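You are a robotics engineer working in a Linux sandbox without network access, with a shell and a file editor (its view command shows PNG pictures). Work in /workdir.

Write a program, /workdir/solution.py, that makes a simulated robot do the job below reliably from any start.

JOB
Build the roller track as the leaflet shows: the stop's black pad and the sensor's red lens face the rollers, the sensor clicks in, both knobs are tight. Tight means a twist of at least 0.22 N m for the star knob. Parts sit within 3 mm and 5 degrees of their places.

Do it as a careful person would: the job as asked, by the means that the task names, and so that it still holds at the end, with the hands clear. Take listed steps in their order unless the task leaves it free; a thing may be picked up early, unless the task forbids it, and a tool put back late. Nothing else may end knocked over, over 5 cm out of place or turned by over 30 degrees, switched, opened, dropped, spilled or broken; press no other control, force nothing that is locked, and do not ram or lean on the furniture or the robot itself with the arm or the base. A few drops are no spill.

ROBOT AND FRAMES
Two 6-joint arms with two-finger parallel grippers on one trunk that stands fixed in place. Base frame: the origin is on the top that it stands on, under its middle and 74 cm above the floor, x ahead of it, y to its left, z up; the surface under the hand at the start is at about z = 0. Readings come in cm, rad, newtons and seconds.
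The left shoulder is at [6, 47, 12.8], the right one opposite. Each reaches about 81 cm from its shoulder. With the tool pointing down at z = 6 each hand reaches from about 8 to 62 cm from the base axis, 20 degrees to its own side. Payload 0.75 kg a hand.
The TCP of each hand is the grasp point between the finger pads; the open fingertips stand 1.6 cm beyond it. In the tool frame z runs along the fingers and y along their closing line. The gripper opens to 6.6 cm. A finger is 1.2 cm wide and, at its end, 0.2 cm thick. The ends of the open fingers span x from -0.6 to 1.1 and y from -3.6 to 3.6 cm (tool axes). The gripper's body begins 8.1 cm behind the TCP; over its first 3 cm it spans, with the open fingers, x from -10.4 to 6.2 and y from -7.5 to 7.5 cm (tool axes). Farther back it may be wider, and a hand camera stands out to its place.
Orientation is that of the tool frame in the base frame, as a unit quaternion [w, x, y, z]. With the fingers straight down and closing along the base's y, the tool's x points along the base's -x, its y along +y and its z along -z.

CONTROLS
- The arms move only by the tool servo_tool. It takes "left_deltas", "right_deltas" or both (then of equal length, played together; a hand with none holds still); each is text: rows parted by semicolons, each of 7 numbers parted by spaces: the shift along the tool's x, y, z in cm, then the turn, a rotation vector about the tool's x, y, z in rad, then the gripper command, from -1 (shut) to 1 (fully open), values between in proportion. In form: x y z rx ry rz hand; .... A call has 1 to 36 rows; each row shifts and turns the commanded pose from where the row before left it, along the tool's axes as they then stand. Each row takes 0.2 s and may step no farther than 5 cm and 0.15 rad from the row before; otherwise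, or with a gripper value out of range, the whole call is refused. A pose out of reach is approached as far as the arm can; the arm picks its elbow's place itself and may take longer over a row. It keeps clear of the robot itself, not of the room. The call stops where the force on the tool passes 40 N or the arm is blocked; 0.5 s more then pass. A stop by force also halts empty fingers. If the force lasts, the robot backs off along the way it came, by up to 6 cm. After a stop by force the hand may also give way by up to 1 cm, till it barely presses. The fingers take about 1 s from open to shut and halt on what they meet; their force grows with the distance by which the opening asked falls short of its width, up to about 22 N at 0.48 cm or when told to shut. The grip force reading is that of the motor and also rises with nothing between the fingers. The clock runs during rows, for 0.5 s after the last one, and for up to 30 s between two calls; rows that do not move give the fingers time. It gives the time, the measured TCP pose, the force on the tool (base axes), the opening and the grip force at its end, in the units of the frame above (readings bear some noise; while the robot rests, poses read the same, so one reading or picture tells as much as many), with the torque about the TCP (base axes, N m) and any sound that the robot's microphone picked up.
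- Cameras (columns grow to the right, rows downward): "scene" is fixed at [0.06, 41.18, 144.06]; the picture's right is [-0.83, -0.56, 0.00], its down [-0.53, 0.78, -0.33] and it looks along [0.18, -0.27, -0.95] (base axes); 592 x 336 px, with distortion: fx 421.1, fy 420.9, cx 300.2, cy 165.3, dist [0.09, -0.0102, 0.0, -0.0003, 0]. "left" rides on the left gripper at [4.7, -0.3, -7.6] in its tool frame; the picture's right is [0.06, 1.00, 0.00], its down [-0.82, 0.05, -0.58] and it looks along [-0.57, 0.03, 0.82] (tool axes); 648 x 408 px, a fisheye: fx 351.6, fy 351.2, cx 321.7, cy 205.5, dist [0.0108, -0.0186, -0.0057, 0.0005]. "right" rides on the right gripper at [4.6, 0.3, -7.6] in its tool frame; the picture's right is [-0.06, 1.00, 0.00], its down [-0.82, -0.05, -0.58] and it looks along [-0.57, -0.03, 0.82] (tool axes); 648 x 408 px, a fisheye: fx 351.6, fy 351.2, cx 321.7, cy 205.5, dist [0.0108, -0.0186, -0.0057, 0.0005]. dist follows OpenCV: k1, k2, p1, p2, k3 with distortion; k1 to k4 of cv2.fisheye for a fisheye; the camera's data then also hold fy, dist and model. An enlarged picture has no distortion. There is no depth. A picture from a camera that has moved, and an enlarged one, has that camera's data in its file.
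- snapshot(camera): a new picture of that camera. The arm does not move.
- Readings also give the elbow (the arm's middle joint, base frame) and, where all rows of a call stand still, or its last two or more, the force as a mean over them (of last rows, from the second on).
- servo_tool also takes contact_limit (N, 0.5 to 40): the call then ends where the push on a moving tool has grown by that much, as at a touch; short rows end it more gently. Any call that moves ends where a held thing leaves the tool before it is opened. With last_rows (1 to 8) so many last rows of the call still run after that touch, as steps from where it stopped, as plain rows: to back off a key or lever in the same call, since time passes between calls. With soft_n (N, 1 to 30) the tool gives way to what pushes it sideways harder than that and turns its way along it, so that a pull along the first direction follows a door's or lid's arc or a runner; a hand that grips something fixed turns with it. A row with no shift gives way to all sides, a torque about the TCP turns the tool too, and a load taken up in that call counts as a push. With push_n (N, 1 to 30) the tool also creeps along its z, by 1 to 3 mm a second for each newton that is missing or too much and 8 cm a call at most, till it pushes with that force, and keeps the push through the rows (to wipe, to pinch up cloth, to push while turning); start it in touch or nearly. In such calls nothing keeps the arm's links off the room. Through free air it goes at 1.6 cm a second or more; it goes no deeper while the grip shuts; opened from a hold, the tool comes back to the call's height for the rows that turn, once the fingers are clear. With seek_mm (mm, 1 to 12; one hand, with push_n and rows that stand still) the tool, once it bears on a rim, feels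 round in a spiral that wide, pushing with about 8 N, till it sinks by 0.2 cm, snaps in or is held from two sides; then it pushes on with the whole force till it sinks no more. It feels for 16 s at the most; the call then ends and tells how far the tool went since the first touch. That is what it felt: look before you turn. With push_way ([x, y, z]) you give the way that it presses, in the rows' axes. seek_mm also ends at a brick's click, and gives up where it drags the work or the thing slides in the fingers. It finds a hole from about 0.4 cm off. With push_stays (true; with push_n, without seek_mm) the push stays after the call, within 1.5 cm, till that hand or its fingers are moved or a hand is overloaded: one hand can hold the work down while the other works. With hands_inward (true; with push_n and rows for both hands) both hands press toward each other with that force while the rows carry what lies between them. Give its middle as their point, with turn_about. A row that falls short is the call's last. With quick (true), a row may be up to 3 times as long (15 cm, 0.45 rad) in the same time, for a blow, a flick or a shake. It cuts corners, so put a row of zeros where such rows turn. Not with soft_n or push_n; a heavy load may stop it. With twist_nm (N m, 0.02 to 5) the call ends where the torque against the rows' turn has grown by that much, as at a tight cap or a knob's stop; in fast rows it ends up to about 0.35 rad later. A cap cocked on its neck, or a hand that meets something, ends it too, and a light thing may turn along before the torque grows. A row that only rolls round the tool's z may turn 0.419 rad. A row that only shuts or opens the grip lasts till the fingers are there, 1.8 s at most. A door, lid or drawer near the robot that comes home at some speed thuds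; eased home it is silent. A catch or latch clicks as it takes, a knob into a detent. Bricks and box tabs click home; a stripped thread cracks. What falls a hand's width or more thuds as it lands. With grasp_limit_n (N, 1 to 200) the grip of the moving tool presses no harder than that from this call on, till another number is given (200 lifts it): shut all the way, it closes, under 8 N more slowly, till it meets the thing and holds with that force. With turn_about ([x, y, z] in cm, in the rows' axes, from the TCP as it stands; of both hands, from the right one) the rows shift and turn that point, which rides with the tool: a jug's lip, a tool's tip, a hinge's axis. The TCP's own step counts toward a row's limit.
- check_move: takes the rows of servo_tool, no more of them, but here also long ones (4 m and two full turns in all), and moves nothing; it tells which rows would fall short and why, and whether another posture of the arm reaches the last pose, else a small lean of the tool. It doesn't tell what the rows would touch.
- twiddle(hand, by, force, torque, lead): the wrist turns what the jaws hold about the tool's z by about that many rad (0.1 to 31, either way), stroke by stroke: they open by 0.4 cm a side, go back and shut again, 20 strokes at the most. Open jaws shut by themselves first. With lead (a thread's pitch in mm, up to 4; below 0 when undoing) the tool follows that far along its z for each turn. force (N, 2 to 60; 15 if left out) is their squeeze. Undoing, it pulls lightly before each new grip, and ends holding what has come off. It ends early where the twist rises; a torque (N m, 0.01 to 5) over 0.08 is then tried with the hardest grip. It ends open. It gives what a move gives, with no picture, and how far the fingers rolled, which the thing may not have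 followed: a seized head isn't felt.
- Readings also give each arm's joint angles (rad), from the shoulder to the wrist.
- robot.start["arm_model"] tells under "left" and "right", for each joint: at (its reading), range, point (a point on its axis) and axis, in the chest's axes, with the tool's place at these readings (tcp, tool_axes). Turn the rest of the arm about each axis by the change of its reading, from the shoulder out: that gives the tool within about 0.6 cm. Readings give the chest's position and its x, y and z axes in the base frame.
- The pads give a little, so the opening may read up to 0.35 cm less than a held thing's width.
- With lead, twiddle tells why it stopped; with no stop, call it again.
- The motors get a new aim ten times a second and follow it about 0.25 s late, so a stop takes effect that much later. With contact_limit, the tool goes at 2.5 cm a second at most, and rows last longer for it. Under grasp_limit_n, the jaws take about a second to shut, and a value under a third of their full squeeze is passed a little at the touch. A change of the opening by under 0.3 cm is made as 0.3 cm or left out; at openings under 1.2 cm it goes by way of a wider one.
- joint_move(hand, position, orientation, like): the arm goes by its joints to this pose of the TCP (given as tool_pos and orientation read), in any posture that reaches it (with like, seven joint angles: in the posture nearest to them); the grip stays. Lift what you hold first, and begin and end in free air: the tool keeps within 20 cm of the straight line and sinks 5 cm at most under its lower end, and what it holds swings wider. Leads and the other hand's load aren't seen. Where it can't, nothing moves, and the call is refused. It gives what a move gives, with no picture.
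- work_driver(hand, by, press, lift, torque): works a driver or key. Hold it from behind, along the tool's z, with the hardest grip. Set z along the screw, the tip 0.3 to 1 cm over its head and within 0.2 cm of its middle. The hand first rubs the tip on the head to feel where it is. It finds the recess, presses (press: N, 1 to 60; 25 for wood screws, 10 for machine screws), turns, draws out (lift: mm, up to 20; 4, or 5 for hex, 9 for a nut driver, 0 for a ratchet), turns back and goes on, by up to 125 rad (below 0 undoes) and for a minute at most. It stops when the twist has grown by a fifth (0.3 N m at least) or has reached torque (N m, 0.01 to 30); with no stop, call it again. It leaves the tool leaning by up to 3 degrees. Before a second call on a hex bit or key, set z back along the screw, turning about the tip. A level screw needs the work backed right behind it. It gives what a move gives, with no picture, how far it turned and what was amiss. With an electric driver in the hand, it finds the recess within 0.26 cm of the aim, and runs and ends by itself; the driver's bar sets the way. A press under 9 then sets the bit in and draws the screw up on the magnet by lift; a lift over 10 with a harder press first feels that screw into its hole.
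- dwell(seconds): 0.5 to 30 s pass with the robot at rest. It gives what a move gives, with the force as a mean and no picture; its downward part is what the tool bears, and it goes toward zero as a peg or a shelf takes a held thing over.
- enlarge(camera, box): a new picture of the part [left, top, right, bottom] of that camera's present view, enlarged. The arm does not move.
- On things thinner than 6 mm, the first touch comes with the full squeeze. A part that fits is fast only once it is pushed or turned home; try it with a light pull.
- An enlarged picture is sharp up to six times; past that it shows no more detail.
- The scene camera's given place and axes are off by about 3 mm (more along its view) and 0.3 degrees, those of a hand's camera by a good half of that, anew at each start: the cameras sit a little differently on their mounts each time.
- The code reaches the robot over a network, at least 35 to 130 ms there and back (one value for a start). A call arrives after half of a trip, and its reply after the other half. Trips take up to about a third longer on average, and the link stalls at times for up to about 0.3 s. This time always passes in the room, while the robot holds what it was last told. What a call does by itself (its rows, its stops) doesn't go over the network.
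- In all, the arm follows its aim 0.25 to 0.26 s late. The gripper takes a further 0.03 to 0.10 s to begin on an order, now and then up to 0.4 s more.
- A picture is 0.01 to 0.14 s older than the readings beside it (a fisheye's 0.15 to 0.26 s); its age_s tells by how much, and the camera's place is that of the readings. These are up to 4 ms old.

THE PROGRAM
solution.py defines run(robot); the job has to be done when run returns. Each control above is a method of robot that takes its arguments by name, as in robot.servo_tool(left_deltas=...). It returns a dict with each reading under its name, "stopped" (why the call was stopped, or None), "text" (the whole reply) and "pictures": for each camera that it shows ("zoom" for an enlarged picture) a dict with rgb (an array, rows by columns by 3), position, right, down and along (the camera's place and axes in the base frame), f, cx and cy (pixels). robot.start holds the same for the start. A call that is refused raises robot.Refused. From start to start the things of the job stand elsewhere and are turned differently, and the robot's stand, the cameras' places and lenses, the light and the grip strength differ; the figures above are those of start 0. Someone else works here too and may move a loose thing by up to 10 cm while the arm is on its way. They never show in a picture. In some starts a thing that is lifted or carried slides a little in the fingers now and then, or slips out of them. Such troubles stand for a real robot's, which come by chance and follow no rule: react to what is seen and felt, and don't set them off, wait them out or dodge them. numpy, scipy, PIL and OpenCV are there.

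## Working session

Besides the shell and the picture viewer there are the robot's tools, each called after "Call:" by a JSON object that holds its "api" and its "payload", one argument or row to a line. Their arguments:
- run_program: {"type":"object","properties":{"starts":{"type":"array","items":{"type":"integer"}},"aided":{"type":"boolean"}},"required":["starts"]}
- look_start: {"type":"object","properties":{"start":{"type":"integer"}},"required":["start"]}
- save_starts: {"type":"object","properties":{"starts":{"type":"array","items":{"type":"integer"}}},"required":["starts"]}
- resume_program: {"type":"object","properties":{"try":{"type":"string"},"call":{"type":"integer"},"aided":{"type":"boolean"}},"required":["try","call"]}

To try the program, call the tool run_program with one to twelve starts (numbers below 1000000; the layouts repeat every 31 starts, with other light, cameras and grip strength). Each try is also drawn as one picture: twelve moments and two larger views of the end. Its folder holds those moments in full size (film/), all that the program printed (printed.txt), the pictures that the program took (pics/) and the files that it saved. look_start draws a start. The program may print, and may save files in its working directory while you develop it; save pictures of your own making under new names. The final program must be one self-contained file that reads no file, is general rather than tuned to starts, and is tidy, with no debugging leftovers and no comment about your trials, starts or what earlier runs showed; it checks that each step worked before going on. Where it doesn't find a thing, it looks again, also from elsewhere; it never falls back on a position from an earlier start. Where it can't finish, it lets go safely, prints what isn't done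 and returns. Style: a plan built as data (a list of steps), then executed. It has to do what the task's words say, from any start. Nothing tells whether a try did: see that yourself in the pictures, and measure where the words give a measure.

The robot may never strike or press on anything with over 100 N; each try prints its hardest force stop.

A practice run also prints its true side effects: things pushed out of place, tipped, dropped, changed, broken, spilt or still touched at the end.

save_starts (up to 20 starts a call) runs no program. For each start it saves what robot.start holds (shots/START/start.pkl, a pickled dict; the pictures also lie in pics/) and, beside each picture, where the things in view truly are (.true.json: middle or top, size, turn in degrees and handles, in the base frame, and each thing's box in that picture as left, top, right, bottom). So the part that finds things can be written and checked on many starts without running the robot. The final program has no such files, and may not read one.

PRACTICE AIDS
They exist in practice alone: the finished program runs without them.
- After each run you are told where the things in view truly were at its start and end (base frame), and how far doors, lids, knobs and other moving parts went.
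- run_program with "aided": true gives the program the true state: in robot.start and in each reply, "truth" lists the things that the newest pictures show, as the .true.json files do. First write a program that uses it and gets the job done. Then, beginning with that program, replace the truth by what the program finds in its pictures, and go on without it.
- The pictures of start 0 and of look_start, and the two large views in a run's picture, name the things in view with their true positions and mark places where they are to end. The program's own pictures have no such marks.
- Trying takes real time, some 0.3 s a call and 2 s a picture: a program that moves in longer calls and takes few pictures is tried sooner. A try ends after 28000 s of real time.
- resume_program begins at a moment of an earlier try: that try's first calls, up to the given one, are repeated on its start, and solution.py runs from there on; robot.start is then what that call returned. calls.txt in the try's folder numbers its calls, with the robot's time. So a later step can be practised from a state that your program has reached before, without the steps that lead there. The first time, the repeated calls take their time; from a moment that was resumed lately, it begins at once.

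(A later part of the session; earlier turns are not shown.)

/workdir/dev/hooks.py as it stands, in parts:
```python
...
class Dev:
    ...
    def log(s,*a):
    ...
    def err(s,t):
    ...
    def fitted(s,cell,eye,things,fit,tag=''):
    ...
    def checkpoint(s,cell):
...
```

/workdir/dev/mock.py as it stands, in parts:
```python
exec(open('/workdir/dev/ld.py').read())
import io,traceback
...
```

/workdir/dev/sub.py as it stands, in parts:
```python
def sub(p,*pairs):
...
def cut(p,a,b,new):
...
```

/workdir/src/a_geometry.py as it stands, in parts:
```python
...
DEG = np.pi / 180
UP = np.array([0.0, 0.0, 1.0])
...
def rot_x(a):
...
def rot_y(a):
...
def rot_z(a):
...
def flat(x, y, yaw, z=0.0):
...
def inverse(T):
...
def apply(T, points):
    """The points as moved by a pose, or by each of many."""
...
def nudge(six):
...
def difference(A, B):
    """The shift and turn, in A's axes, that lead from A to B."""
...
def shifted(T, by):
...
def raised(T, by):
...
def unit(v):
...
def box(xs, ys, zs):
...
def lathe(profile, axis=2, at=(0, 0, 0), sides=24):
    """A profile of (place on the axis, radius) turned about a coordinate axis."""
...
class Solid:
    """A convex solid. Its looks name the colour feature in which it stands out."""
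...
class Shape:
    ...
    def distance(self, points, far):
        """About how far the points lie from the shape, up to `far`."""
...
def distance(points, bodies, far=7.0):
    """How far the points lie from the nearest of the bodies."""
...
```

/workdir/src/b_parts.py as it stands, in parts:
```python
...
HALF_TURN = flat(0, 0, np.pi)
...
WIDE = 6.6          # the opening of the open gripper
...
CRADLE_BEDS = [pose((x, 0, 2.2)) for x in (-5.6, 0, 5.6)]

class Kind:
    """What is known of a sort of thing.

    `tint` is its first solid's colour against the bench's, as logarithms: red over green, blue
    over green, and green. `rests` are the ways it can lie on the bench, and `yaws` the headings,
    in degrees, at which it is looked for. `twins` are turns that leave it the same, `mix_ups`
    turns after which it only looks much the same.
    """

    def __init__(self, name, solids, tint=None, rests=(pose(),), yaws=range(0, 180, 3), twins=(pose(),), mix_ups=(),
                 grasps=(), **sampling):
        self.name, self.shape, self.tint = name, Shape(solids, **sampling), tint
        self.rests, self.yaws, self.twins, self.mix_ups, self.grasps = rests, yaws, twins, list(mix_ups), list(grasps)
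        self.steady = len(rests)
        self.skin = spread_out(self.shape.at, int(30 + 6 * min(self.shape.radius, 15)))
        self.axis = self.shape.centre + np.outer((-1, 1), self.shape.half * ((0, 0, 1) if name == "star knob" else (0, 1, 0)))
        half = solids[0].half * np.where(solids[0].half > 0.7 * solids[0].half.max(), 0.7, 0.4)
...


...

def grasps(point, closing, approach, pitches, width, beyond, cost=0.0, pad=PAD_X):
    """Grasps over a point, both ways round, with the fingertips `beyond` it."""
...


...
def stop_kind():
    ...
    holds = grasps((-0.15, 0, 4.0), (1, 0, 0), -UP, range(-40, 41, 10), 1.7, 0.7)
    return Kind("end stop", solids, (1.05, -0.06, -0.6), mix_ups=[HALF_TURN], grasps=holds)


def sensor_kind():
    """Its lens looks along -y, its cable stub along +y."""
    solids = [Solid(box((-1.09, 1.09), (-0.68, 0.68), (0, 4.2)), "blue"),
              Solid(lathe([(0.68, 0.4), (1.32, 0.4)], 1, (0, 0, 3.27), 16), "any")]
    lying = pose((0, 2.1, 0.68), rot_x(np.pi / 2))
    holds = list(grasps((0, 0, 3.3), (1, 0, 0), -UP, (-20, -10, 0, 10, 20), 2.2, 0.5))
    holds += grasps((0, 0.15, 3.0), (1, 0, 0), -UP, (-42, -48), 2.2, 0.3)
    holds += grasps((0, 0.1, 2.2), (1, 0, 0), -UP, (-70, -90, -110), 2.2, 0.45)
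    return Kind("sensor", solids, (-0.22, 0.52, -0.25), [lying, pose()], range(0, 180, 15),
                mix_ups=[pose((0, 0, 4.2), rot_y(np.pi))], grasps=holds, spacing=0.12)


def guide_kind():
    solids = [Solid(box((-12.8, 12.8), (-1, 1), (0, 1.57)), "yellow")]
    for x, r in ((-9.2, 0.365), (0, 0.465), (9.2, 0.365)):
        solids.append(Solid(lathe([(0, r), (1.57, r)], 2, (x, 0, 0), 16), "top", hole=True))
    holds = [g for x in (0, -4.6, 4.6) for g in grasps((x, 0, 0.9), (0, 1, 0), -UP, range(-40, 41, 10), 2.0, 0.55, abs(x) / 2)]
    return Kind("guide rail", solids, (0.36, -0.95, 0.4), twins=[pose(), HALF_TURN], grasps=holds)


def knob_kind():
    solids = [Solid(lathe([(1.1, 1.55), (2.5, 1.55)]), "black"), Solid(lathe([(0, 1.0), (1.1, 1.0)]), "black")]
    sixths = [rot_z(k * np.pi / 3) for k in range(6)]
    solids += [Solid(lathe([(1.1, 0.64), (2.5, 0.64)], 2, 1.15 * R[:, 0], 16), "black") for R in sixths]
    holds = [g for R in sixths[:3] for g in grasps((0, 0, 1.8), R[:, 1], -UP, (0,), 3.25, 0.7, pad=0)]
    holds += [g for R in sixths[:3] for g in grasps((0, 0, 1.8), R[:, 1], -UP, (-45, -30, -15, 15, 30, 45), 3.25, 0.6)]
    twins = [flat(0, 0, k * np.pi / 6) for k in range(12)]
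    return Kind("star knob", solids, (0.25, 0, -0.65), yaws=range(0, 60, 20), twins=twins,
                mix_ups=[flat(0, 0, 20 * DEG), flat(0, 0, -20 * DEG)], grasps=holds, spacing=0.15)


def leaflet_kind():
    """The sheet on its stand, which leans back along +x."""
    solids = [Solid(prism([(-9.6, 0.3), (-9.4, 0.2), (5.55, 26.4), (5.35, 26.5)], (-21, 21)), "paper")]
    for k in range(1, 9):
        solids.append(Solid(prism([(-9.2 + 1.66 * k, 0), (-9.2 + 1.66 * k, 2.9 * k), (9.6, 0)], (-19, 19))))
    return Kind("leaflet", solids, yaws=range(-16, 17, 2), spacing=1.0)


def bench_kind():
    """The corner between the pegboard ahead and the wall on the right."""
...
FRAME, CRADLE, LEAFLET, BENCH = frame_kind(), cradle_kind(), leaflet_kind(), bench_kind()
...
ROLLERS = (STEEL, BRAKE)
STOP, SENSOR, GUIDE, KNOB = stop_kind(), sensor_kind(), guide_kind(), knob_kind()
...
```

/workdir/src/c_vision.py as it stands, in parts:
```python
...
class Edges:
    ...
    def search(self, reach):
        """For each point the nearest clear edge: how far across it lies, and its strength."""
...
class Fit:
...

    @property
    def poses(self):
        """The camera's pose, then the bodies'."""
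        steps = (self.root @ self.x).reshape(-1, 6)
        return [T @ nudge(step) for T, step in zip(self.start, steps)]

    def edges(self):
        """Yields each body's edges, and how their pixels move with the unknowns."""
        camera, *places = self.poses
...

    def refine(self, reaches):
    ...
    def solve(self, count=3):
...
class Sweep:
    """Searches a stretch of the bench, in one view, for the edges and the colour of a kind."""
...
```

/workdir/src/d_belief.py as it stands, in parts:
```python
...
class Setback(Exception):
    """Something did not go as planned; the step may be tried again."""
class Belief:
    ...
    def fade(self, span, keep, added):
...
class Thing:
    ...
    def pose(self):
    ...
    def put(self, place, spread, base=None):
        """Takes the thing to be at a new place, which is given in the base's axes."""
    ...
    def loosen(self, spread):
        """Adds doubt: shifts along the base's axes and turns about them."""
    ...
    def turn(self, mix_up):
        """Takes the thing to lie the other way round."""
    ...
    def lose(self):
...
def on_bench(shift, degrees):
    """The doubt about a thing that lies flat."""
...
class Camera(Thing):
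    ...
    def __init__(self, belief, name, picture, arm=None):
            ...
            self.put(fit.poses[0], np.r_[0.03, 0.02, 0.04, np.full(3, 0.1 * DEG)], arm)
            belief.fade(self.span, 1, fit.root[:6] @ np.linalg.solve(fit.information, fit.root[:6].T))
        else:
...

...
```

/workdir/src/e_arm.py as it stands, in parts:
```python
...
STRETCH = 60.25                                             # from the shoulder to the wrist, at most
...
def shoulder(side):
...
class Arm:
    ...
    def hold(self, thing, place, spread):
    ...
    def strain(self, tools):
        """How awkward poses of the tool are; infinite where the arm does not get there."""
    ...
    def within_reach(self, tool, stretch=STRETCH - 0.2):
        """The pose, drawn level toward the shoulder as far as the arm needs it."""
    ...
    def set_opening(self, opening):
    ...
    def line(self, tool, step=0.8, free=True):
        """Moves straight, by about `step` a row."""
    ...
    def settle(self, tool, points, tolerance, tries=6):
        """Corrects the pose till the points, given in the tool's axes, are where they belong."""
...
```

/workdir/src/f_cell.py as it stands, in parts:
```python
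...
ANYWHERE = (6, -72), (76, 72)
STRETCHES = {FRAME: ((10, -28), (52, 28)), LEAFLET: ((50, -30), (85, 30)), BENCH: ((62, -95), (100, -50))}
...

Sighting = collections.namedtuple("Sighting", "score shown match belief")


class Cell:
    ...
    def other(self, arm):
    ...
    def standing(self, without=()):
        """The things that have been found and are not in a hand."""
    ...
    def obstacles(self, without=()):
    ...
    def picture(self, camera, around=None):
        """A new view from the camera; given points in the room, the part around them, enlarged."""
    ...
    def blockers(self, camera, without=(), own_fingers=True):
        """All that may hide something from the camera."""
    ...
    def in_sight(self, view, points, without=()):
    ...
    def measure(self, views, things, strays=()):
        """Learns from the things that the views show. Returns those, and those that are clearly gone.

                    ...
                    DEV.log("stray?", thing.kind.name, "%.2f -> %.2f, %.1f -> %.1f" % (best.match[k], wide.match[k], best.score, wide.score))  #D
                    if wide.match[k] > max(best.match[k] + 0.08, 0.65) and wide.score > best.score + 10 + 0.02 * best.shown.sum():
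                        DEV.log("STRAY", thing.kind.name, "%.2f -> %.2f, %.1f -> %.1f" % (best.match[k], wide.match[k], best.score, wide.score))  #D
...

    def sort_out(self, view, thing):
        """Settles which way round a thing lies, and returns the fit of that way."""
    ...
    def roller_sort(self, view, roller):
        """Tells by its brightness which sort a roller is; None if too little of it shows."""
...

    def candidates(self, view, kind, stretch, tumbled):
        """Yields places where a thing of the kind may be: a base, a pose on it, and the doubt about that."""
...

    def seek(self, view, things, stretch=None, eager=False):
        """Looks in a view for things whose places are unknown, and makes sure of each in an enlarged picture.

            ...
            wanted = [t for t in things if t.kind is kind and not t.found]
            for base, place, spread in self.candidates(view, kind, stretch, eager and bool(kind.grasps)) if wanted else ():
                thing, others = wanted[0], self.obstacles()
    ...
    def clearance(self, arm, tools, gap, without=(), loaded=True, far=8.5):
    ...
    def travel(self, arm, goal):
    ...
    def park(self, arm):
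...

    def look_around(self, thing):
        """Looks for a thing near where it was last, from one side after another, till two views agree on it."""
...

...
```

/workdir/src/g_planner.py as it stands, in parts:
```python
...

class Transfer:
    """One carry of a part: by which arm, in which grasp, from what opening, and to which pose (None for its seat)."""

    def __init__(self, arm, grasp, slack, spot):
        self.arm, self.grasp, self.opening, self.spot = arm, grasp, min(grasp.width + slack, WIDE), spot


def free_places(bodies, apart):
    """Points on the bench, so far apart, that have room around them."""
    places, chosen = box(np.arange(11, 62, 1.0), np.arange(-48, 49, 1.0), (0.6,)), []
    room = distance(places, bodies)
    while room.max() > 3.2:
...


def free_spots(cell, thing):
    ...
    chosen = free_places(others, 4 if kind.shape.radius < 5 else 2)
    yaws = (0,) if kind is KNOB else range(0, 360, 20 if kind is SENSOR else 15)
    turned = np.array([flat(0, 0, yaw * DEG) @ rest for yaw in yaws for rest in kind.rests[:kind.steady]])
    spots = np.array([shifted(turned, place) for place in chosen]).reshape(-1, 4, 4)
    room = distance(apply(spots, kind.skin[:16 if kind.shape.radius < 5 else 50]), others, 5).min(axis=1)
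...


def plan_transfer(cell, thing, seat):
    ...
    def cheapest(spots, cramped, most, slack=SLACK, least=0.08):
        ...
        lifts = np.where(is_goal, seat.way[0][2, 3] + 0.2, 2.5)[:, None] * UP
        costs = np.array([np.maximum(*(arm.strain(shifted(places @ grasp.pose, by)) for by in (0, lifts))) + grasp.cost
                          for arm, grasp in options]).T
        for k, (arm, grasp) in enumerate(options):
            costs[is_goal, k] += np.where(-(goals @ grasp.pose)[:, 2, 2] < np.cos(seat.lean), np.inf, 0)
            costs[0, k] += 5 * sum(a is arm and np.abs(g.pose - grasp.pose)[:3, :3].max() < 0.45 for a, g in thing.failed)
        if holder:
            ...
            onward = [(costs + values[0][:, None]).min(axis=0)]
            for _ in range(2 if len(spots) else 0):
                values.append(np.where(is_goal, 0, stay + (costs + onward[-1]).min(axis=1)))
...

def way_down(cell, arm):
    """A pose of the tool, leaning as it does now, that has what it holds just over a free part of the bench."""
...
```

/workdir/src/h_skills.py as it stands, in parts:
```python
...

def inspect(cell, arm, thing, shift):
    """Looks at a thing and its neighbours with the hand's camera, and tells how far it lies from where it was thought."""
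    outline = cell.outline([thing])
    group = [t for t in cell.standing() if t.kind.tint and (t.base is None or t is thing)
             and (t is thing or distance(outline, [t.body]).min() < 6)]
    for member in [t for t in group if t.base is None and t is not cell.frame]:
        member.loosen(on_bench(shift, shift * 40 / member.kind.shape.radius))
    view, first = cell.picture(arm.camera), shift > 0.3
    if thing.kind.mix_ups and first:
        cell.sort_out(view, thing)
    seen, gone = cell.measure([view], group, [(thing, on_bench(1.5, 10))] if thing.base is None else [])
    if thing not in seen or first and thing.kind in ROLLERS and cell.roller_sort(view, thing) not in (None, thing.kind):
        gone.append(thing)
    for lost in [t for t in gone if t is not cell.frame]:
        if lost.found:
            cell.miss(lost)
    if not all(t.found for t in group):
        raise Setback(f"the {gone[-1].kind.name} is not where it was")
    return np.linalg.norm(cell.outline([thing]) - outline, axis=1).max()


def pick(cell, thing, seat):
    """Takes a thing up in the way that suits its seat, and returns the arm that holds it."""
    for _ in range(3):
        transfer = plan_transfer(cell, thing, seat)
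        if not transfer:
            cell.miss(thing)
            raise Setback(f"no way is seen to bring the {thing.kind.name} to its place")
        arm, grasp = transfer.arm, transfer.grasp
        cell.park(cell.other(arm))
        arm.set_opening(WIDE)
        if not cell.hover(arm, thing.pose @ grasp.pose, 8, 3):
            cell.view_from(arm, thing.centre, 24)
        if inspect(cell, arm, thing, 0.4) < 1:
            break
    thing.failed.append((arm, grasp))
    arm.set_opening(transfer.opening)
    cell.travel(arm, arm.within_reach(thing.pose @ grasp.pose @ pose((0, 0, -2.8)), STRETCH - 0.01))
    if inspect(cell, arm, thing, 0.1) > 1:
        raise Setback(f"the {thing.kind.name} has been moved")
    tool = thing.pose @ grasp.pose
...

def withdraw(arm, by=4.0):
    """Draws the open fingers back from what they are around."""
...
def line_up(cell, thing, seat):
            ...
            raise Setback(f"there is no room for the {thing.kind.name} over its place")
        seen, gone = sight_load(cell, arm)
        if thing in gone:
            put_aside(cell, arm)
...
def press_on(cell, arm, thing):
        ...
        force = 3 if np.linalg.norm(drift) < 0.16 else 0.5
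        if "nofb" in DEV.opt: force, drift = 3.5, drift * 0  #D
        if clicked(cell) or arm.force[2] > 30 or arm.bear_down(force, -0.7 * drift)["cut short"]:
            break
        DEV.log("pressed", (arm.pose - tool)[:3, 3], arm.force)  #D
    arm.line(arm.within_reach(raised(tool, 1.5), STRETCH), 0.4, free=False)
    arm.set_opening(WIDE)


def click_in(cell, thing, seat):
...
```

View /workdir/pics/a.png

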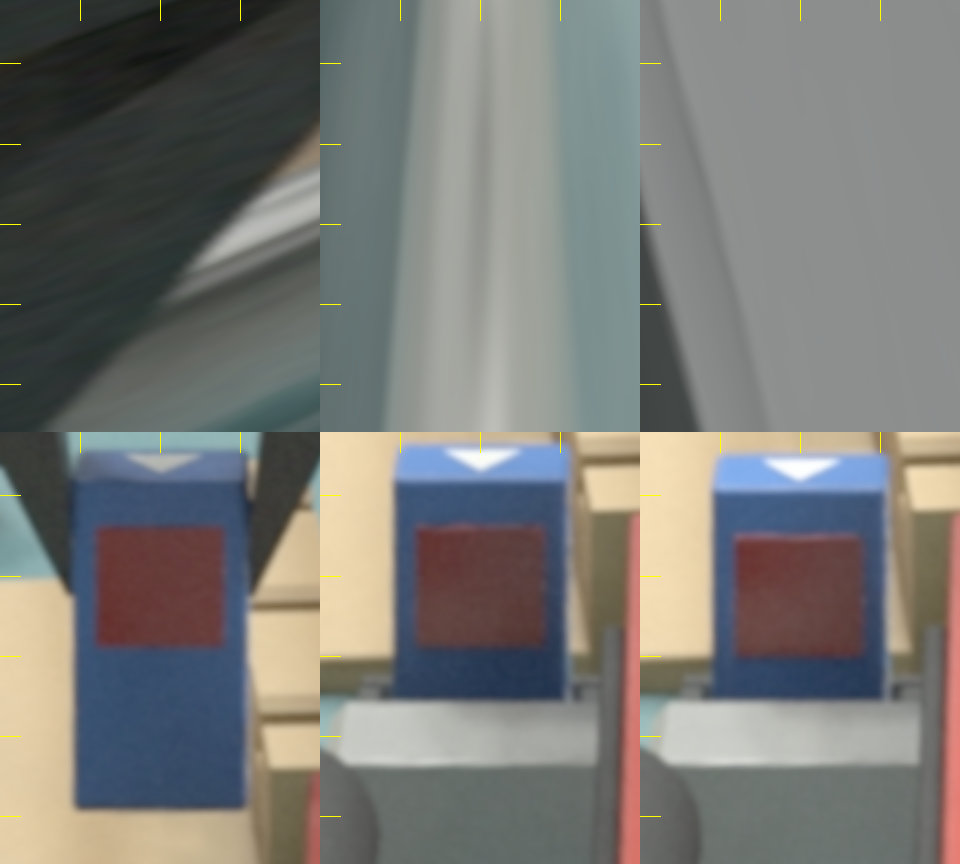

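```bash
cd /workdir && cp -r src /tmp/src_027 && cat > /tmp/e2.py <<'E'
import sys; sys.path.insert(0,'/workdir/dev')
from sub import *
# ---- parts
cut('src/b_parts.py','class Kind:','        self.skin =','''class Kind:
    """What is known of a sort of thing.

    `tint` is its first solid's colour against the bench's, as logarithms: red over green, blue
    over green, and green. `rests` are the ways it can lie on the bench, the usual one first, and
    `yaws` the headings, in degrees, at which it is looked for. `stands` are the ways it may be set
    down. `twins` are turns that leave it the same, `mix_ups` turns after which it only looks much
    the same. `passes` are grasps in which it is handed to the other hand once it has fallen over.
    """

    def __init__(self, name, solids, tint=None, rests=(pose(),), yaws=range(0, 180, 3), stands=(), twins=(pose(),),
                 mix_ups=(), grasps=(), passes=(), **sampling):
        self.name, self.shape, self.tint = name, Shape(solids, **sampling), tint
        self.rests, self.yaws, self.stands = rests, yaws, stands or all_ways(rests[:1], 15)
        self.twins, self.mix_ups, self.grasps, self.passes = twins, list(mix_ups), list(grasps), passes
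''')
sub('src/b_parts.py','''def grasps(point, closing''','''def all_ways(rests, degrees):
    """The resting poses, turned to all headings in such steps."""
    return [flat(0, 0, yaw * DEG) @ rest for rest in rests for yaw in range(0, 360, degrees)]


def resting(solids, rotation):
    """The pose in which the solids, turned so, touch the bench with their middle over the origin."""
    points = np.vstack([solid.points for solid in solids]) @ rotation.T
    return pose(np.r_[-(points.max(0) + points.min(0))[:2] / 2, -points[:, 2].min()], rotation)


def grasps(point, closing''')
sub('src/b_parts.py','''    return Kind("end stop", solids, (1.05, -0.06, -0.6), mix_ups=[HALF_TURN], grasps=holds)''',
'''    passes = [g for y in (4, -4) for x in (1, -1) for g in grasps((0, y, 2.5), UP, (x, 0, 0), (-20, 0, 20), 5.0, 0.35)]
    rests = [pose()] + all_ways([resting(solids, rot_y(np.pi / 2))], 180)
    return Kind("end stop", solids, (1.05, -0.06, -0.6), rests, mix_ups=[HALF_TURN], grasps=holds, passes=passes)''')
cut('src/b_parts.py','def sensor_kind','def leaflet_kind','''def sensor_kind():
    """Its lens looks along -y, its cable stub along +y."""
    solids = [Solid(box((-1.09, 1.09), (-0.68, 0.68), (0, 4.2)), "blue"),
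              Solid(lathe([(0.68, 0.4), (1.32, 0.4)], 1, (0, 0, 3.27), 16), "any"),
              Solid(box((-0.8, 0.8), (-0.71, -0.68), (2.1, 3.6)), "red")]
    rests = [resting(solids, R) for R in (rot_x(np.pi / 2), np.eye(3), rot_x(-80 * DEG), rot_x(np.pi),
                                          rot_y(np.pi / 2), rot_y(-np.pi / 2))]
    holds = list(grasps((0, 0, 3.3), (1, 0, 0), -UP, (-20, -10, 0, 10, 20), 2.2, 0.5))
    holds += grasps((0, 0.15, 3.0), (1, 0, 0), -UP, (-42, -48), 2.2, 0.3)
    holds += grasps((0, 0.1, 2.2), (1, 0, 0), -UP, (-70, -90, -110), 2.2, 0.45)
    holds += grasps((0, 0.15, 1.2), (1, 0, 0), -UP, (-132, -138), 2.2, 0.3, 2)
    holds += grasps((0, -0.1, 3.0), (1, 0, 0), -UP, (30, 42), 2.2, 0.4, 2)
    holds += [g for x in (1, -1) for g in grasps((0.3 * x, 0, 1.2), (0, x, 0), -UP, (42, 48), 1.4, 0.4, 2)]
    half_turns = [pose((0, 0, 2.1), turn(np.pi * axis)) @ pose((0, 0, -2.1)) for axis in np.eye(3)]
    return Kind("sensor", solids, (-0.22, 0.52, -0.25), rests, range(0, 180, 15), all_ways(rests[:2], 20),
                mix_ups=half_turns, grasps=holds, spacing=0.12)


def guide_kind():
    solids = [Solid(box((-12.8, 12.8), (-1, 1), (0, 1.57)), "yellow")]
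    for x, r in ((-9.2, 0.365), (0, 0.465), (9.2, 0.365)):
        solids.append(Solid(lathe([(0, r), (1.57, r)], 2, (x, 0, 0), 16), "top", hole=True))
    holds = [g for x in (0, -4.6, 4.6) for g in grasps((x, 0, 0.9), (0, 1, 0), -UP, range(-40, 41, 10), 2.0, 0.55, abs(x) / 2)]
    passes = [g for x in (4, -4) for y in (1, -1) for g in grasps((x, 0, 0.8), UP, (0, y, 0), (-20, 0, 20), 1.6, 0.3)]
    return Kind("guide rail", solids, (0.36, -0.95, 0.4), [pose(), resting(solids, rot_x(np.pi / 2))],
                twins=[pose(), HALF_TURN], grasps=holds, passes=passes)


def knob_kind():
    """It is held between its lobes, or by their tips when it has to be turned over."""
    solids = [Solid(lathe([(1.1, 1.55), (2.5, 1.55)]), "black"), Solid(lathe([(0, 1.0), (1.1, 1.0)]), "black")]
    sixths = [rot_z(k * np.pi / 3) for k in range(6)]
    solids += [Solid(lathe([(1.1, 0.64), (2.5, 0.64)], 2, 1.15 * R[:, 0], 16), "black") for R in sixths]
    holds = [g for R in sixths[:3] for g in grasps((0, 0, 1.8), R[:, 1], -UP, (0,), 3.25, 0.7, pad=0)]
    holds += [g for R in sixths[:3] for g in grasps((0, 0, 1.8), R[:, 1], -UP, (-45, -30, -15, 15, 30, 45), 3.25, 0.6)]
    holds += [g for R in sixths for g in grasps((0, 0, 1.6), R[:, 0], -UP, (42, 48, 132, 138), 3.55, 0.35, 2)]
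    rests = [pose(), resting(solids, rot_x(np.pi))] + all_ways([resting(solids, rot_x(a * DEG)) for a in (90, 60)], 60)
    stands = [pose()] + all_ways([resting(solids, rot_x(np.pi / 2) @ R) for R in sixths], 30)
    return Kind("star knob", solids, (0.25, 0, -0.65), rests, range(0, 60, 20), stands, all_ways([pose()], 30),
                [flat(0, 0, 20 * DEG), flat(0, 0, -20 * DEG)], holds, spacing=0.15)


''')
# ---- vision
sub('src/c_vision.py','''    def edges(self):
        """Yields each body's edges''','''    @property
    def covariance(self):
        return self.root @ np.linalg.solve(self.information, self.root.T)

    def edges(self):
        """Yields each body's edges''')
sub('src/d_belief.py','fit.root[:6] @ np.linalg.solve(fit.information, fit.root[:6].T)','fit.covariance[:6, :6]')
# ---- cell
sub('src/f_cell.py','''Sighting = collections.namedtuple("Sighting", "score shown match belief")
''','''HEIGHTS = (0, 1.5, 3, 4.5)          # at which a fallen part is looked for

Sighting = collections.namedtuple("Sighting", "score shown match belief")
Guess = collections.namedtuple("Guess", "place covariance score shown met", defaults=(0, 0, 0))
''',
'wide.score > best.score + 10 + 0.02 * best.shown.sum()','wide.score > best.score + 10 + 0.06 * best.shown[k]')
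cut('src/f_cell.py','    def candidates','    def seek','''    def sweep(self, view, kind, stretch, rests, heights, count):
        """Yields promising poses of a thing of the kind, each with the doubt about it."""
        placings = [flat(0, 0, yaw * DEG, height) @ rest for rest in rests for height in heights for yaw in kind.yaws]
        fallen, degrees = len(heights) > 1, min(40 / kind.shape.radius, 12)
        for merit, place in Sweep(view, *stretch, self.blockers(view.camera)).best(kind, placings, count):
            DEV.log("sweep", view.camera.name, kind.name, "%.2f" % merit, place[:3, 3])  #D
            if merit > (0.2 if not kind.tint else 0.35 if fallen else 0.5):
                yield place, on_bench(0.8, degrees) + fallen * np.r_[0, 0, 0.8, np.full(2, max(degrees, 6) * DEG), 0]

    def candidates(self, view, kind, stretch, fallen):
        """Yields places where a thing of the kind may be: a pose, the doubt about it, and the base it is given on."""
        if kind in ROLLERS:
            for cradle, bed in itertools.product([t for t in self.standing() if t.kind is CRADLE], CRADLE_BEDS):
                yield bed, np.r_[0.08, 0.3, 0.03, 0.003, 0, 0.008], cradle
        if fallen or kind not in ROLLERS:
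            ways = (kind.rests, HEIGHTS) if fallen else (kind.rests[:1], HEIGHTS[:1])
            for place, spread in self.sweep(view, kind, stretch or STRETCHES.get(kind, ANYWHERE), *ways, 4):
                yield place, spread, None

''')
sub('src/f_cell.py','for base, place, spread in self.candidates','for place, spread, base in self.candidates')
cut('src/f_cell.py','    def look_around',None,'''    def weigh(self, view, thing, guess):
        """A guess at a thing's pose, corrected by one more view."""
        thing.put(guess.place, np.zeros(6))
        self.belief.fade(thing.span, 1, guess.covariance)
        fit = self.fit(view, [thing])[0].solve()
        thing.lose()
        return Guess(fit.poses[1], fit.covariance[6:, 6:], guess.score + fit.score,
                     guess.shown + fit.shown[0], guess.met + fit.shown[0] * fit.match[0])

    def guess(self, view, thing, place, spread):
        """Guesses at a thing's pose: one for each way round that it may lie at a place."""
        for mix_up in [pose()] + thing.kind.mix_ups:
            thing.put(place @ mix_up, spread)
            yield self.weigh(view, thing, Guess(thing.pose, self.belief.covariance[thing.span, thing.span].copy()))

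    def examine(self, arm, thing):
        """Settles how a part lies that has been glimpsed, by weighing all that it could be from three sides."""
        kind, glimpse, centre, guesses, views = thing.kind, thing.pose, thing.centre, [], 0
        around, stretch = np.vstack([self.outline([thing]), centre + box(*[(-3, 3)] * 3)]), (centre[:2] - 4, centre[:2] + 4)
        thing.lose()
        for yaw, pitch in ((0, -10), (70, 20), (-70, 20), (0, 35), (120, 10), (-120, 10)):
            if views == 3 or not self.view_from(arm, centre, 20 + kind.shape.radius, yaw, pitch):
                continue
            view = self.picture(arm.camera, around)
            if self.in_sight(view, apply(glimpse, kind.skin)).mean() < 0.4:
                continue
            places = [] if guesses else [(glimpse, on_bench(0.3, 2))] + [
                found for rest in kind.rests for found in self.sweep(view, kind, stretch, [rest], HEIGHTS, 1)]
            guesses = [self.weigh(view, thing, guess) for guess in guesses]
            guesses += [guess for found in places for guess in self.guess(view, thing, *found)]
            guesses, views = sorted(guesses, key=lambda guess: -guess.score)[:12], views + 1
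            DEV.guessed(self, view, thing, guesses)  #D
        for guess in guesses if views > 1 else ():
            room = distance(apply(guess.place, kind.shape.at), self.obstacles()).min()
            if guess.met > 0.65 * guess.shown and abs(room) < 0.6:
                thing.put(guess.place, on_bench(0.3, 2) + np.r_[0, 0, 0.05, 0.01, 0.01, 0])
                for level in [thing.level(rest) for rest in kind.rests]:
                    if np.abs(apply(level, kind.skin) - self.outline([thing])).max() < 0.3:
                        thing.put(level, on_bench(0.3, 2))
                return

    def look_around(self, thing):
        """Looks for a thing near where it was last, from one side after another."""
        place = thing.last
        for arm in sorted(self.arms, key=lambda a: np.linalg.norm(shoulder(a.side) - place)):
            self.park(self.other(arm))
            arm.set_opening(0 if arm.held else WIDE)
            for away, yaw, pitch in ((32, 0, -10), (26, 70, 10), (26, -70, 10)):
                if not thing.found and self.view_from(arm, place * (1, 1, 0), away, yaw, pitch):
                    self.seek(self.picture(arm.camera), [thing], (place[:2] - 18, place[:2] + 18), eager=True)
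                if thing.found and thing.kind.grasps:
                    self.examine(arm, thing)
                if thing.found:
                    return

    def look_for_lost(self):
        """Looks for what has got lost, or has been glimpsed only once: first near there, then everywhere."""
        for thing in [t for t in self.things if t.last is not None]:
            self.look_around(thing)
            if not thing.found:
                self.search([thing])
                if thing.found and thing.last is not None:
                    self.look_around(thing)
            thing.last = None
''')
# ---- planner
cut('src/g_planner.py','class Transfer','def free_places','''class Transfer:
    """One carry of a part: by which arm, in which grasp, from what opening, and to which pose (None for its seat).

    Where that pose is in the air, `then` is the carry by which the other arm takes over.
    """

    def __init__(self, arm, grasp, slack, spot, then=None):
        self.arm, self.grasp, self.opening, self.spot, self.then = arm, grasp, min(grasp.width + slack, WIDE), spot, then


''')
sub('src/g_planner.py','''    yaws = (0,) if kind is KNOB else range(0, 360, 20 if kind is SENSOR else 15)
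    turned = np.array([flat(0, 0, yaw * DEG) @ rest for yaw in yaws for rest in kind.rests[:kind.steady]])
    spots = np.array([shifted(turned, place) for place in chosen])''','''    spots = np.array([shifted(kind.stands, place) for place in chosen])''',
'''        costs = np.array([np.maximum(*(arm.strain(shifted(places @ grasp.pose, by)) for by in (0, lifts))) + grasp.cost
                          for arm, grasp in options]).T
        for k, (arm, grasp) in enumerate(options):
            costs[is_goal, k] += np.where(-(goals @ grasp.pose)[:, 2, 2] < np.cos(seat.lean), np.inf, 0)
''','''        steepest, costs = np.where(is_goal, seat.lean, 60 * DEG), np.full((len(places), len(options)), np.inf)
        for k, (arm, grasp) in enumerate(options):
            fit = -places[:, 2, :3] @ grasp.pose[:3, 2] > np.cos(steepest)
            costs[fit, k] = np.maximum(*(arm.strain(shifted(places[fit] @ grasp.pose, by)) for by in (0, lifts[fit]))) + grasp.cost
''','for _ in range(2 if len(spots) else 0)','for _ in range(3 if len(spots) else 0)',
'''def way_down''','''def plan_handover(cell, thing):
    """The carry that holds a part, which has fallen over, half upright for the other hand to take, if there is one."""
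    upright = [g for g in thing.kind.grasps if g.cost == 0 and g.pose[2, 2] < -0.999]
    best, transfer = np.inf, None
    for arm, grasp, slack in itertools.product(cell.arms, thing.kind.passes, (SLACK, 0.6)):
        tools = np.array([thing.pose @ grasp.pose @ pose((0, 0, -back)) for back in (0, 2.5)])
        room = cell.clearance(arm, tools, min(grasp.width + slack, WIDE), [thing], loaded=False).min()
        first = arm.strain(tools).max() + 5 / slack + 5 * thing.failed.count((arm, grasp)) if room > 0 else np.inf
        half_up = pose(rotation=turn(unit(np.cross(grasp.pose[:3, 2], -UP)) * np.pi / 4))
        spots = shifted(all_ways([half_up], 15), (30, 0, 16))
        for second in upright:
            costs = first + arm.strain(spots @ grasp.pose) + cell.other(arm).strain(spots @ second.pose)
            if costs.min() < best:
                best = costs.min()
                transfer = Transfer(arm, grasp, slack, spots[costs.argmin()], Transfer(cell.other(arm), second, SLACK, None))
    return transfer


def way_down''')
# ---- skills
cut('src/h_skills.py','def inspect','def withdraw','''def inspect(cell, arm, thing, shift):
    """Looks at a thing and its neighbours with the hand's camera, and tells how far it lies from where it was thought."""
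    outline = cell.outline([thing])
    group = [thing] + [t for t in cell.standing([thing]) if t.kind.tint and not t.base and distance(outline, [t.body]).min() < 6]
    for member in [t for t in group if not t.base and t is not cell.frame]:
        member.loosen(on_bench(shift, shift * 40 / member.kind.shape.radius))
    view, first = cell.picture(arm.camera), shift > 0.3
    if thing.kind.mix_ups and first:
        cell.sort_out(view, thing)
    seen, gone = cell.measure([view], group, [] if thing.base else [(thing, on_bench(1.5, 10))])
    if thing not in seen or first and thing.kind in ROLLERS and cell.roller_sort(view, thing) not in (None, thing.kind):
        gone.append(thing)
    gone = [t for t in gone if t is not cell.frame]
    for lost in gone:
        if lost in cell.standing():
            cell.miss(lost)
    if gone:
        raise Setback(f"the {gone[-1].kind.name} is not where it was")
    return np.linalg.norm(cell.outline([thing]) - outline, axis=1).max()


def grip(cell, thing, transfer):
    """Brings the fingers around a thing from close by, watching it all the way, and shuts them on it."""
    arm, grasp = transfer.arm, transfer.grasp
    thing.failed.append((arm, grasp))
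    arm.set_opening(transfer.opening)
    cell.travel(arm, arm.within_reach(thing.pose @ grasp.pose @ pose((0, 0, -2.8)), STRETCH - 0.01))
    if inspect(cell, arm, thing, 0.1) > 1:
        raise Setback(f"the {thing.kind.name} has been moved")
    tool = thing.pose @ grasp.pose
    arm.settle(arm.within_reach(tool @ pose((0, 0, -2.8)), STRETCH), box((-3, 3), (0,), (0,)), 0.3, 2)
    arm.line(tool)
    arm.settle(tool, box((-3, 3), (0,), (0,)), 0.14, 4)
    if inspect(cell, arm, thing, 0.05) > 0.7:
        raise Setback(f"the {thing.kind.name} has been moved")
    before = inverse(arm.pose) @ thing.pose
    arm.set_opening(0)
    DEV.log("GRIP", thing.kind.name, arm.gap, difference(tool, arm.pose) / ([1] * 3 + [DEG] * 3))  #D
    if abs(arm.gap - grasp.width + 0.08) > 0.35:
        arm.set_opening(transfer.opening)
        if thing in cell.standing():
            cell.miss(thing)
        raise Setback(f"the {thing.kind.name} was not grasped")
    thing.failed = []
    # The pads centre the thing between them and square it up; the rest stays as it was seen.
    arm.hold(thing, nudge(difference(pose(), before @ grasp.pose) * SLIDING) @ inverse(grasp.pose), IN_FINGERS)


def pick(cell, thing, seat):
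    """Takes a thing up in the way that suits its seat, and returns the arm that holds it."""
    for _ in range(3):
        transfer = plan_transfer(cell, thing, seat) or plan_handover(cell, thing)
        if not transfer:
            cell.miss(thing)
            raise Setback(f"no way is seen to bring the {thing.kind.name} to its place")
        arm = transfer.arm
        cell.park(cell.other(arm))
        arm.set_opening(WIDE)
        if not cell.hover(arm, thing.pose @ transfer.grasp.pose, 8, 3):
            cell.view_from(arm, thing.centre, 24)
        if inspect(cell, arm, thing, 0.4) < 1:
            break
    grip(cell, thing, transfer)
    arm.line(arm.within_reach(raised(arm.pose, 1.5), STRETCH + 0.15), 0.5)
    arm.line(arm.within_reach(raised(arm.pose, 3)))
    DEV.drop(cell, arm, "lift")  #D
    return hand_over(cell, thing, transfer) if transfer.then else arm


def hand_over(cell, thing, transfer):
    """Passes a thing from one hand to the other, and returns the arm that then holds it."""
    giver, taker = transfer.arm, transfer.then.arm
    cell.travel(giver, tool_for(giver, transfer.spot))
    sight_load(cell, giver)
    cell.hover(taker, thing.pose @ transfer.then.grasp.pose, 8)
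    inspect(cell, taker, thing, 0)
    grip(cell, thing, transfer.then)
    giver.held = None
    giver.set_opening(transfer.opening)
    withdraw(giver, 6)
    giver.set_opening(WIDE)
    cell.park(giver)
    return taker


''')
sub('src/h_skills.py','''    arm.line(arm.within_reach(raised(tool, 1.5), STRETCH), 0.4, free=False)
    arm.set_opening(WIDE)
''','''    arm.line(arm.within_reach(raised(tool, 1.5), STRETCH), 0.4, free=False)
    arm.set_opening(WIDE)
    thing.loosen(2 * ON_SEAT)
''','''        if "nofb" in DEV.opt: force, drift = 3.5, drift * 0  #D
''','',
'''        seen, gone = sight_load(cell, arm)
        if thing in gone:''','''        DEV.drop(cell, arm, "seat")  #D
        seen, gone = sight_load(cell, arm)
        if thing in gone and arm.gap > 0.5:''')
open('/workdir/dev/hooks.py','a').write('''    def guessed(s,cell,view,thing,guesses):
        G=s.G
        for g in guesses[:4]:
            thing.put(g.place,np.zeros(6)); s.log('   guess %.0f m%.2f n%.0f'%(g.score,g.met/g.shown,g.shown),thing.centre,'up',g.place[2,:3],s.err(thing))
        if guesses:
            thing.put(guesses[0].place,np.full(6,1e-3)); s.fitted(cell,view.camera,[thing],cell.fit(view,[thing])[0].refine((3,)),'guess')
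        thing.lose()
    def drop(s,cell,arm,where):
        G=s.G; D=s.opt.get('drop')
        if not D or D[0][0] not in arm.held.kind.name or D[0][1]!=where: return
        _,_,up,rv=D.pop(0)
        if up or any(rv):
            T=G['raised'](arm.pose,up)@G['pose'](rotation=G['turn'](np.radians(rv)))
            try: cell.travel(arm,arm.within_reach(T,58))
            except G['Setback'] as e: s.log('drop pose',e); cell.travel(arm,arm.within_reach(G['raised'](arm.pose,up),58))
        s.log('DROP',arm.held.kind.name,arm.held.centre); arm.set_opening(G['WIDE']); arm.set_opening(0); s.checkpoint(cell)
        raise G['Setback']('dropped')
''')
E
python3 /tmp/e2.py && python3 dev/build.py && cat dev/mock.py | head -120; cat dev/mockall.sh
```

```text
2193 lines
exec(open('/workdir/dev/ld.py').read())
import io,traceback
NAMES={'track frame':FRAME,'roller cradle':CRADLE,'steel roller':STEEL,'brake roller':BRAKE,'end stop':STOP,'guide rail':GUIDE,'star knob':KNOB,'photo sensor':SENSOR,'leaflet':LEAFLET}
class Mock:
    class Refused(Exception): pass
    def __init__(s,st):
        s.start=pickle.load(open(f'/workdir/shots/{st}/start.pkl','rb')); s.t=0; s.cell=None; s.n=0
        s.C={h:forward(d,np.delete(s.start[h+'_joint angles'],2)) for h,d in SIDES.items()}; s.gap={h:6.6 for h in SIDES}
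    def reply(s,text=''):
        r={'t':s.t,'stopped':None,'text':text}; s.n+=1
        for h,d in SIDES.items():
            q=joints(d,s.C[h]); r[h+'_joint angles']=np.insert(q,2,0); r[h+'_tool_pos']=forward(d,q)[:3,3]; r[h+'_finger_gap']=s.gap[h]; r[h+'_wrist_force']=[0,0,0]; r[h+'_ft_torque']=[0,0,1]
        return r
    def dwell(s,seconds): s.t+=seconds; return s.reply()
    def joint_move(s,hand,position,orientation,like): s.C[hand]=pose(position,q2R(orientation)); return s.reply()
    def twiddle(s,hand,**k): s.gap[hand]=4.1; return s.reply(TW)
    def servo_tool(s,**k):
        for h,d in SIDES.items():
            if h+'_deltas' not in k: continue
            rows=np.array([[float(v) for v in r.split()] for r in k[h+'_deltas'].split(';')]); assert len(rows)<=36
            stop='twist_nm' in k and len(rows)>8 and max(t.turned for t in s.cell.things if not t.fitted)>28
            if stop: rows=rows[:-6]
            for r in rows:
                assert np.linalg.norm(r[:3])<5 and (np.linalg.norm(r[3:6])<.15 or np.abs(r[:5]).max()<1e-4 and abs(r[5])<.419),r
                s.C[h]=s.C[h]@nudge(r[:6]); s.t+=.2
                if np.linalg.norm(wrist(d,s.C[h]))>60.55: return s.reply('out of reach')
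            g=(r[6]+1)*3.3
            if g>0: s.gap[h]=g
            elif s.gap[h]>0:
                a=[a for a in s.cell.arms if a.name==h][0]
                if not a.held:
                    t=min(s.cell.standing(),key=lambda t:np.linalg.norm(t.centre-a.pose[:3,3])*(1 if t.kind.grasps else 99)-(3 if t.kind is GUIDE and not t.fitted else 0)); s.gap[h]=t.kind.grasps[0].width-.1 if np.linalg.norm(t.centre-a.pose[:3,3])<6 and not (t.kind is SENSOR and t.base is s.cell.frame) and (t.kind is KNOB or a.pose[2,3]<7.7) else 0
        s.t+=.5; r=s.reply('heard: snap' if len(rows)==3 else '')
        if stop: r['stopped']='twist'
        return r
TW='the twist rose'
def setup(st,rng=None):
    TR=json.load(open(f'/workdir/shots/{st}/pics/000_scene.true.json'))['things']; R=Mock(st)
    def survey(c):
        R.cell=c
        for a in c.arms: a.sag*=0; a.friction*=0; a.take_aim()
        for a in c.arms: c.park(a)
        for t in TR:
            K=NAMES[t['name']]; T=tpose(t); x=[x for x in c.things if x.kind is K and not x.found][0]
            if K in(STEEL,BRAKE): T=raised(T,2.2)
            if K is SENSOR: T=T@K.rests[0]
            if K is LEAFLET: T=T@flat(0,0,np.pi/2)
            if rng is not None and K is not LEAFLET: T=shifted(T,np.r_[rng.normal(0,.1,2),0])
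            x.put(T,np.zeros(6))
        for x in c.things:
            if x.kind is LEAFLET and not x.found: x.put(flat(69,0,0),np.zeros(6))
            if x.kind is BENCH: x.put(flat(80,c.frame.centre[1]-63,0),np.zeros(6))
    Cell.survey=survey; Cell.picture=lambda *a,**k:None; Cell.measure=lambda s,v,t,*a,**k:(list(t),[]); Cell.sort_out=lambda *a,**k:None; Cell.roller_sort=lambda *a:None; globals()['is_fast']=lambda a:True; globals()['print']=lambda *a,**k:None if len(a)==1 else __builtins__.print(*a,**k)
    return R
if __name__=='__main__':
  for st in map(int,sys.argv[1:]):
    DEV.f=io.StringIO(); DEV.calls=0; DEV.opt={'steps':range(12),'mock':1}; DEV.save=lambda:None; t0=time.time(); R=setup(st)
    try: run(R)
    except Exception: print(st); traceback.print_exc(limit=-3)
    L=DEV.f.getvalue(); open(f'/tmp/mock{st}.log','w').write(L)
    P=[l.split(' ',2)[2] for l in L.split('\n') if ' plan ' in l]
    import re
    out=[]; 
    for blk in L.split('==== STEP')[1:]:
        p=[l for l in blk.split('\n') if ' plan ' in l][:1]
        e=re.findall(r"\('(\w)\w+', \d+, '(\w+)'",p[0]) if p else []
        out.append('/'.join(a[0].upper()+a[1]+'+'+b[1] for a,b in zip(e[::2],e[1::2]))+('!' if 'SETBACK' in blk else ''))
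    print(st,'%.0fs %d calls cpu %.0f'%(R.t,R.n,time.time()-t0),' '.join(out),set(re.findall('SETBACK (.*)',L)))
cd /workdir; export OMP_NUM_THREADS=1 OPENBLAS_NUM_THREADS=1
timeout 500 python3 dev/mock.py 0 1 2 3 4 5 6 7 > /tmp/m1 2>&1 & timeout 500 python3 dev/mock.py 8 9 10 11 12 13 14 15 > /tmp/m2 2>&1; wait; cat /tmp/m1 /tmp/m2 | cut -c1-330 | head -${1:-24}
```

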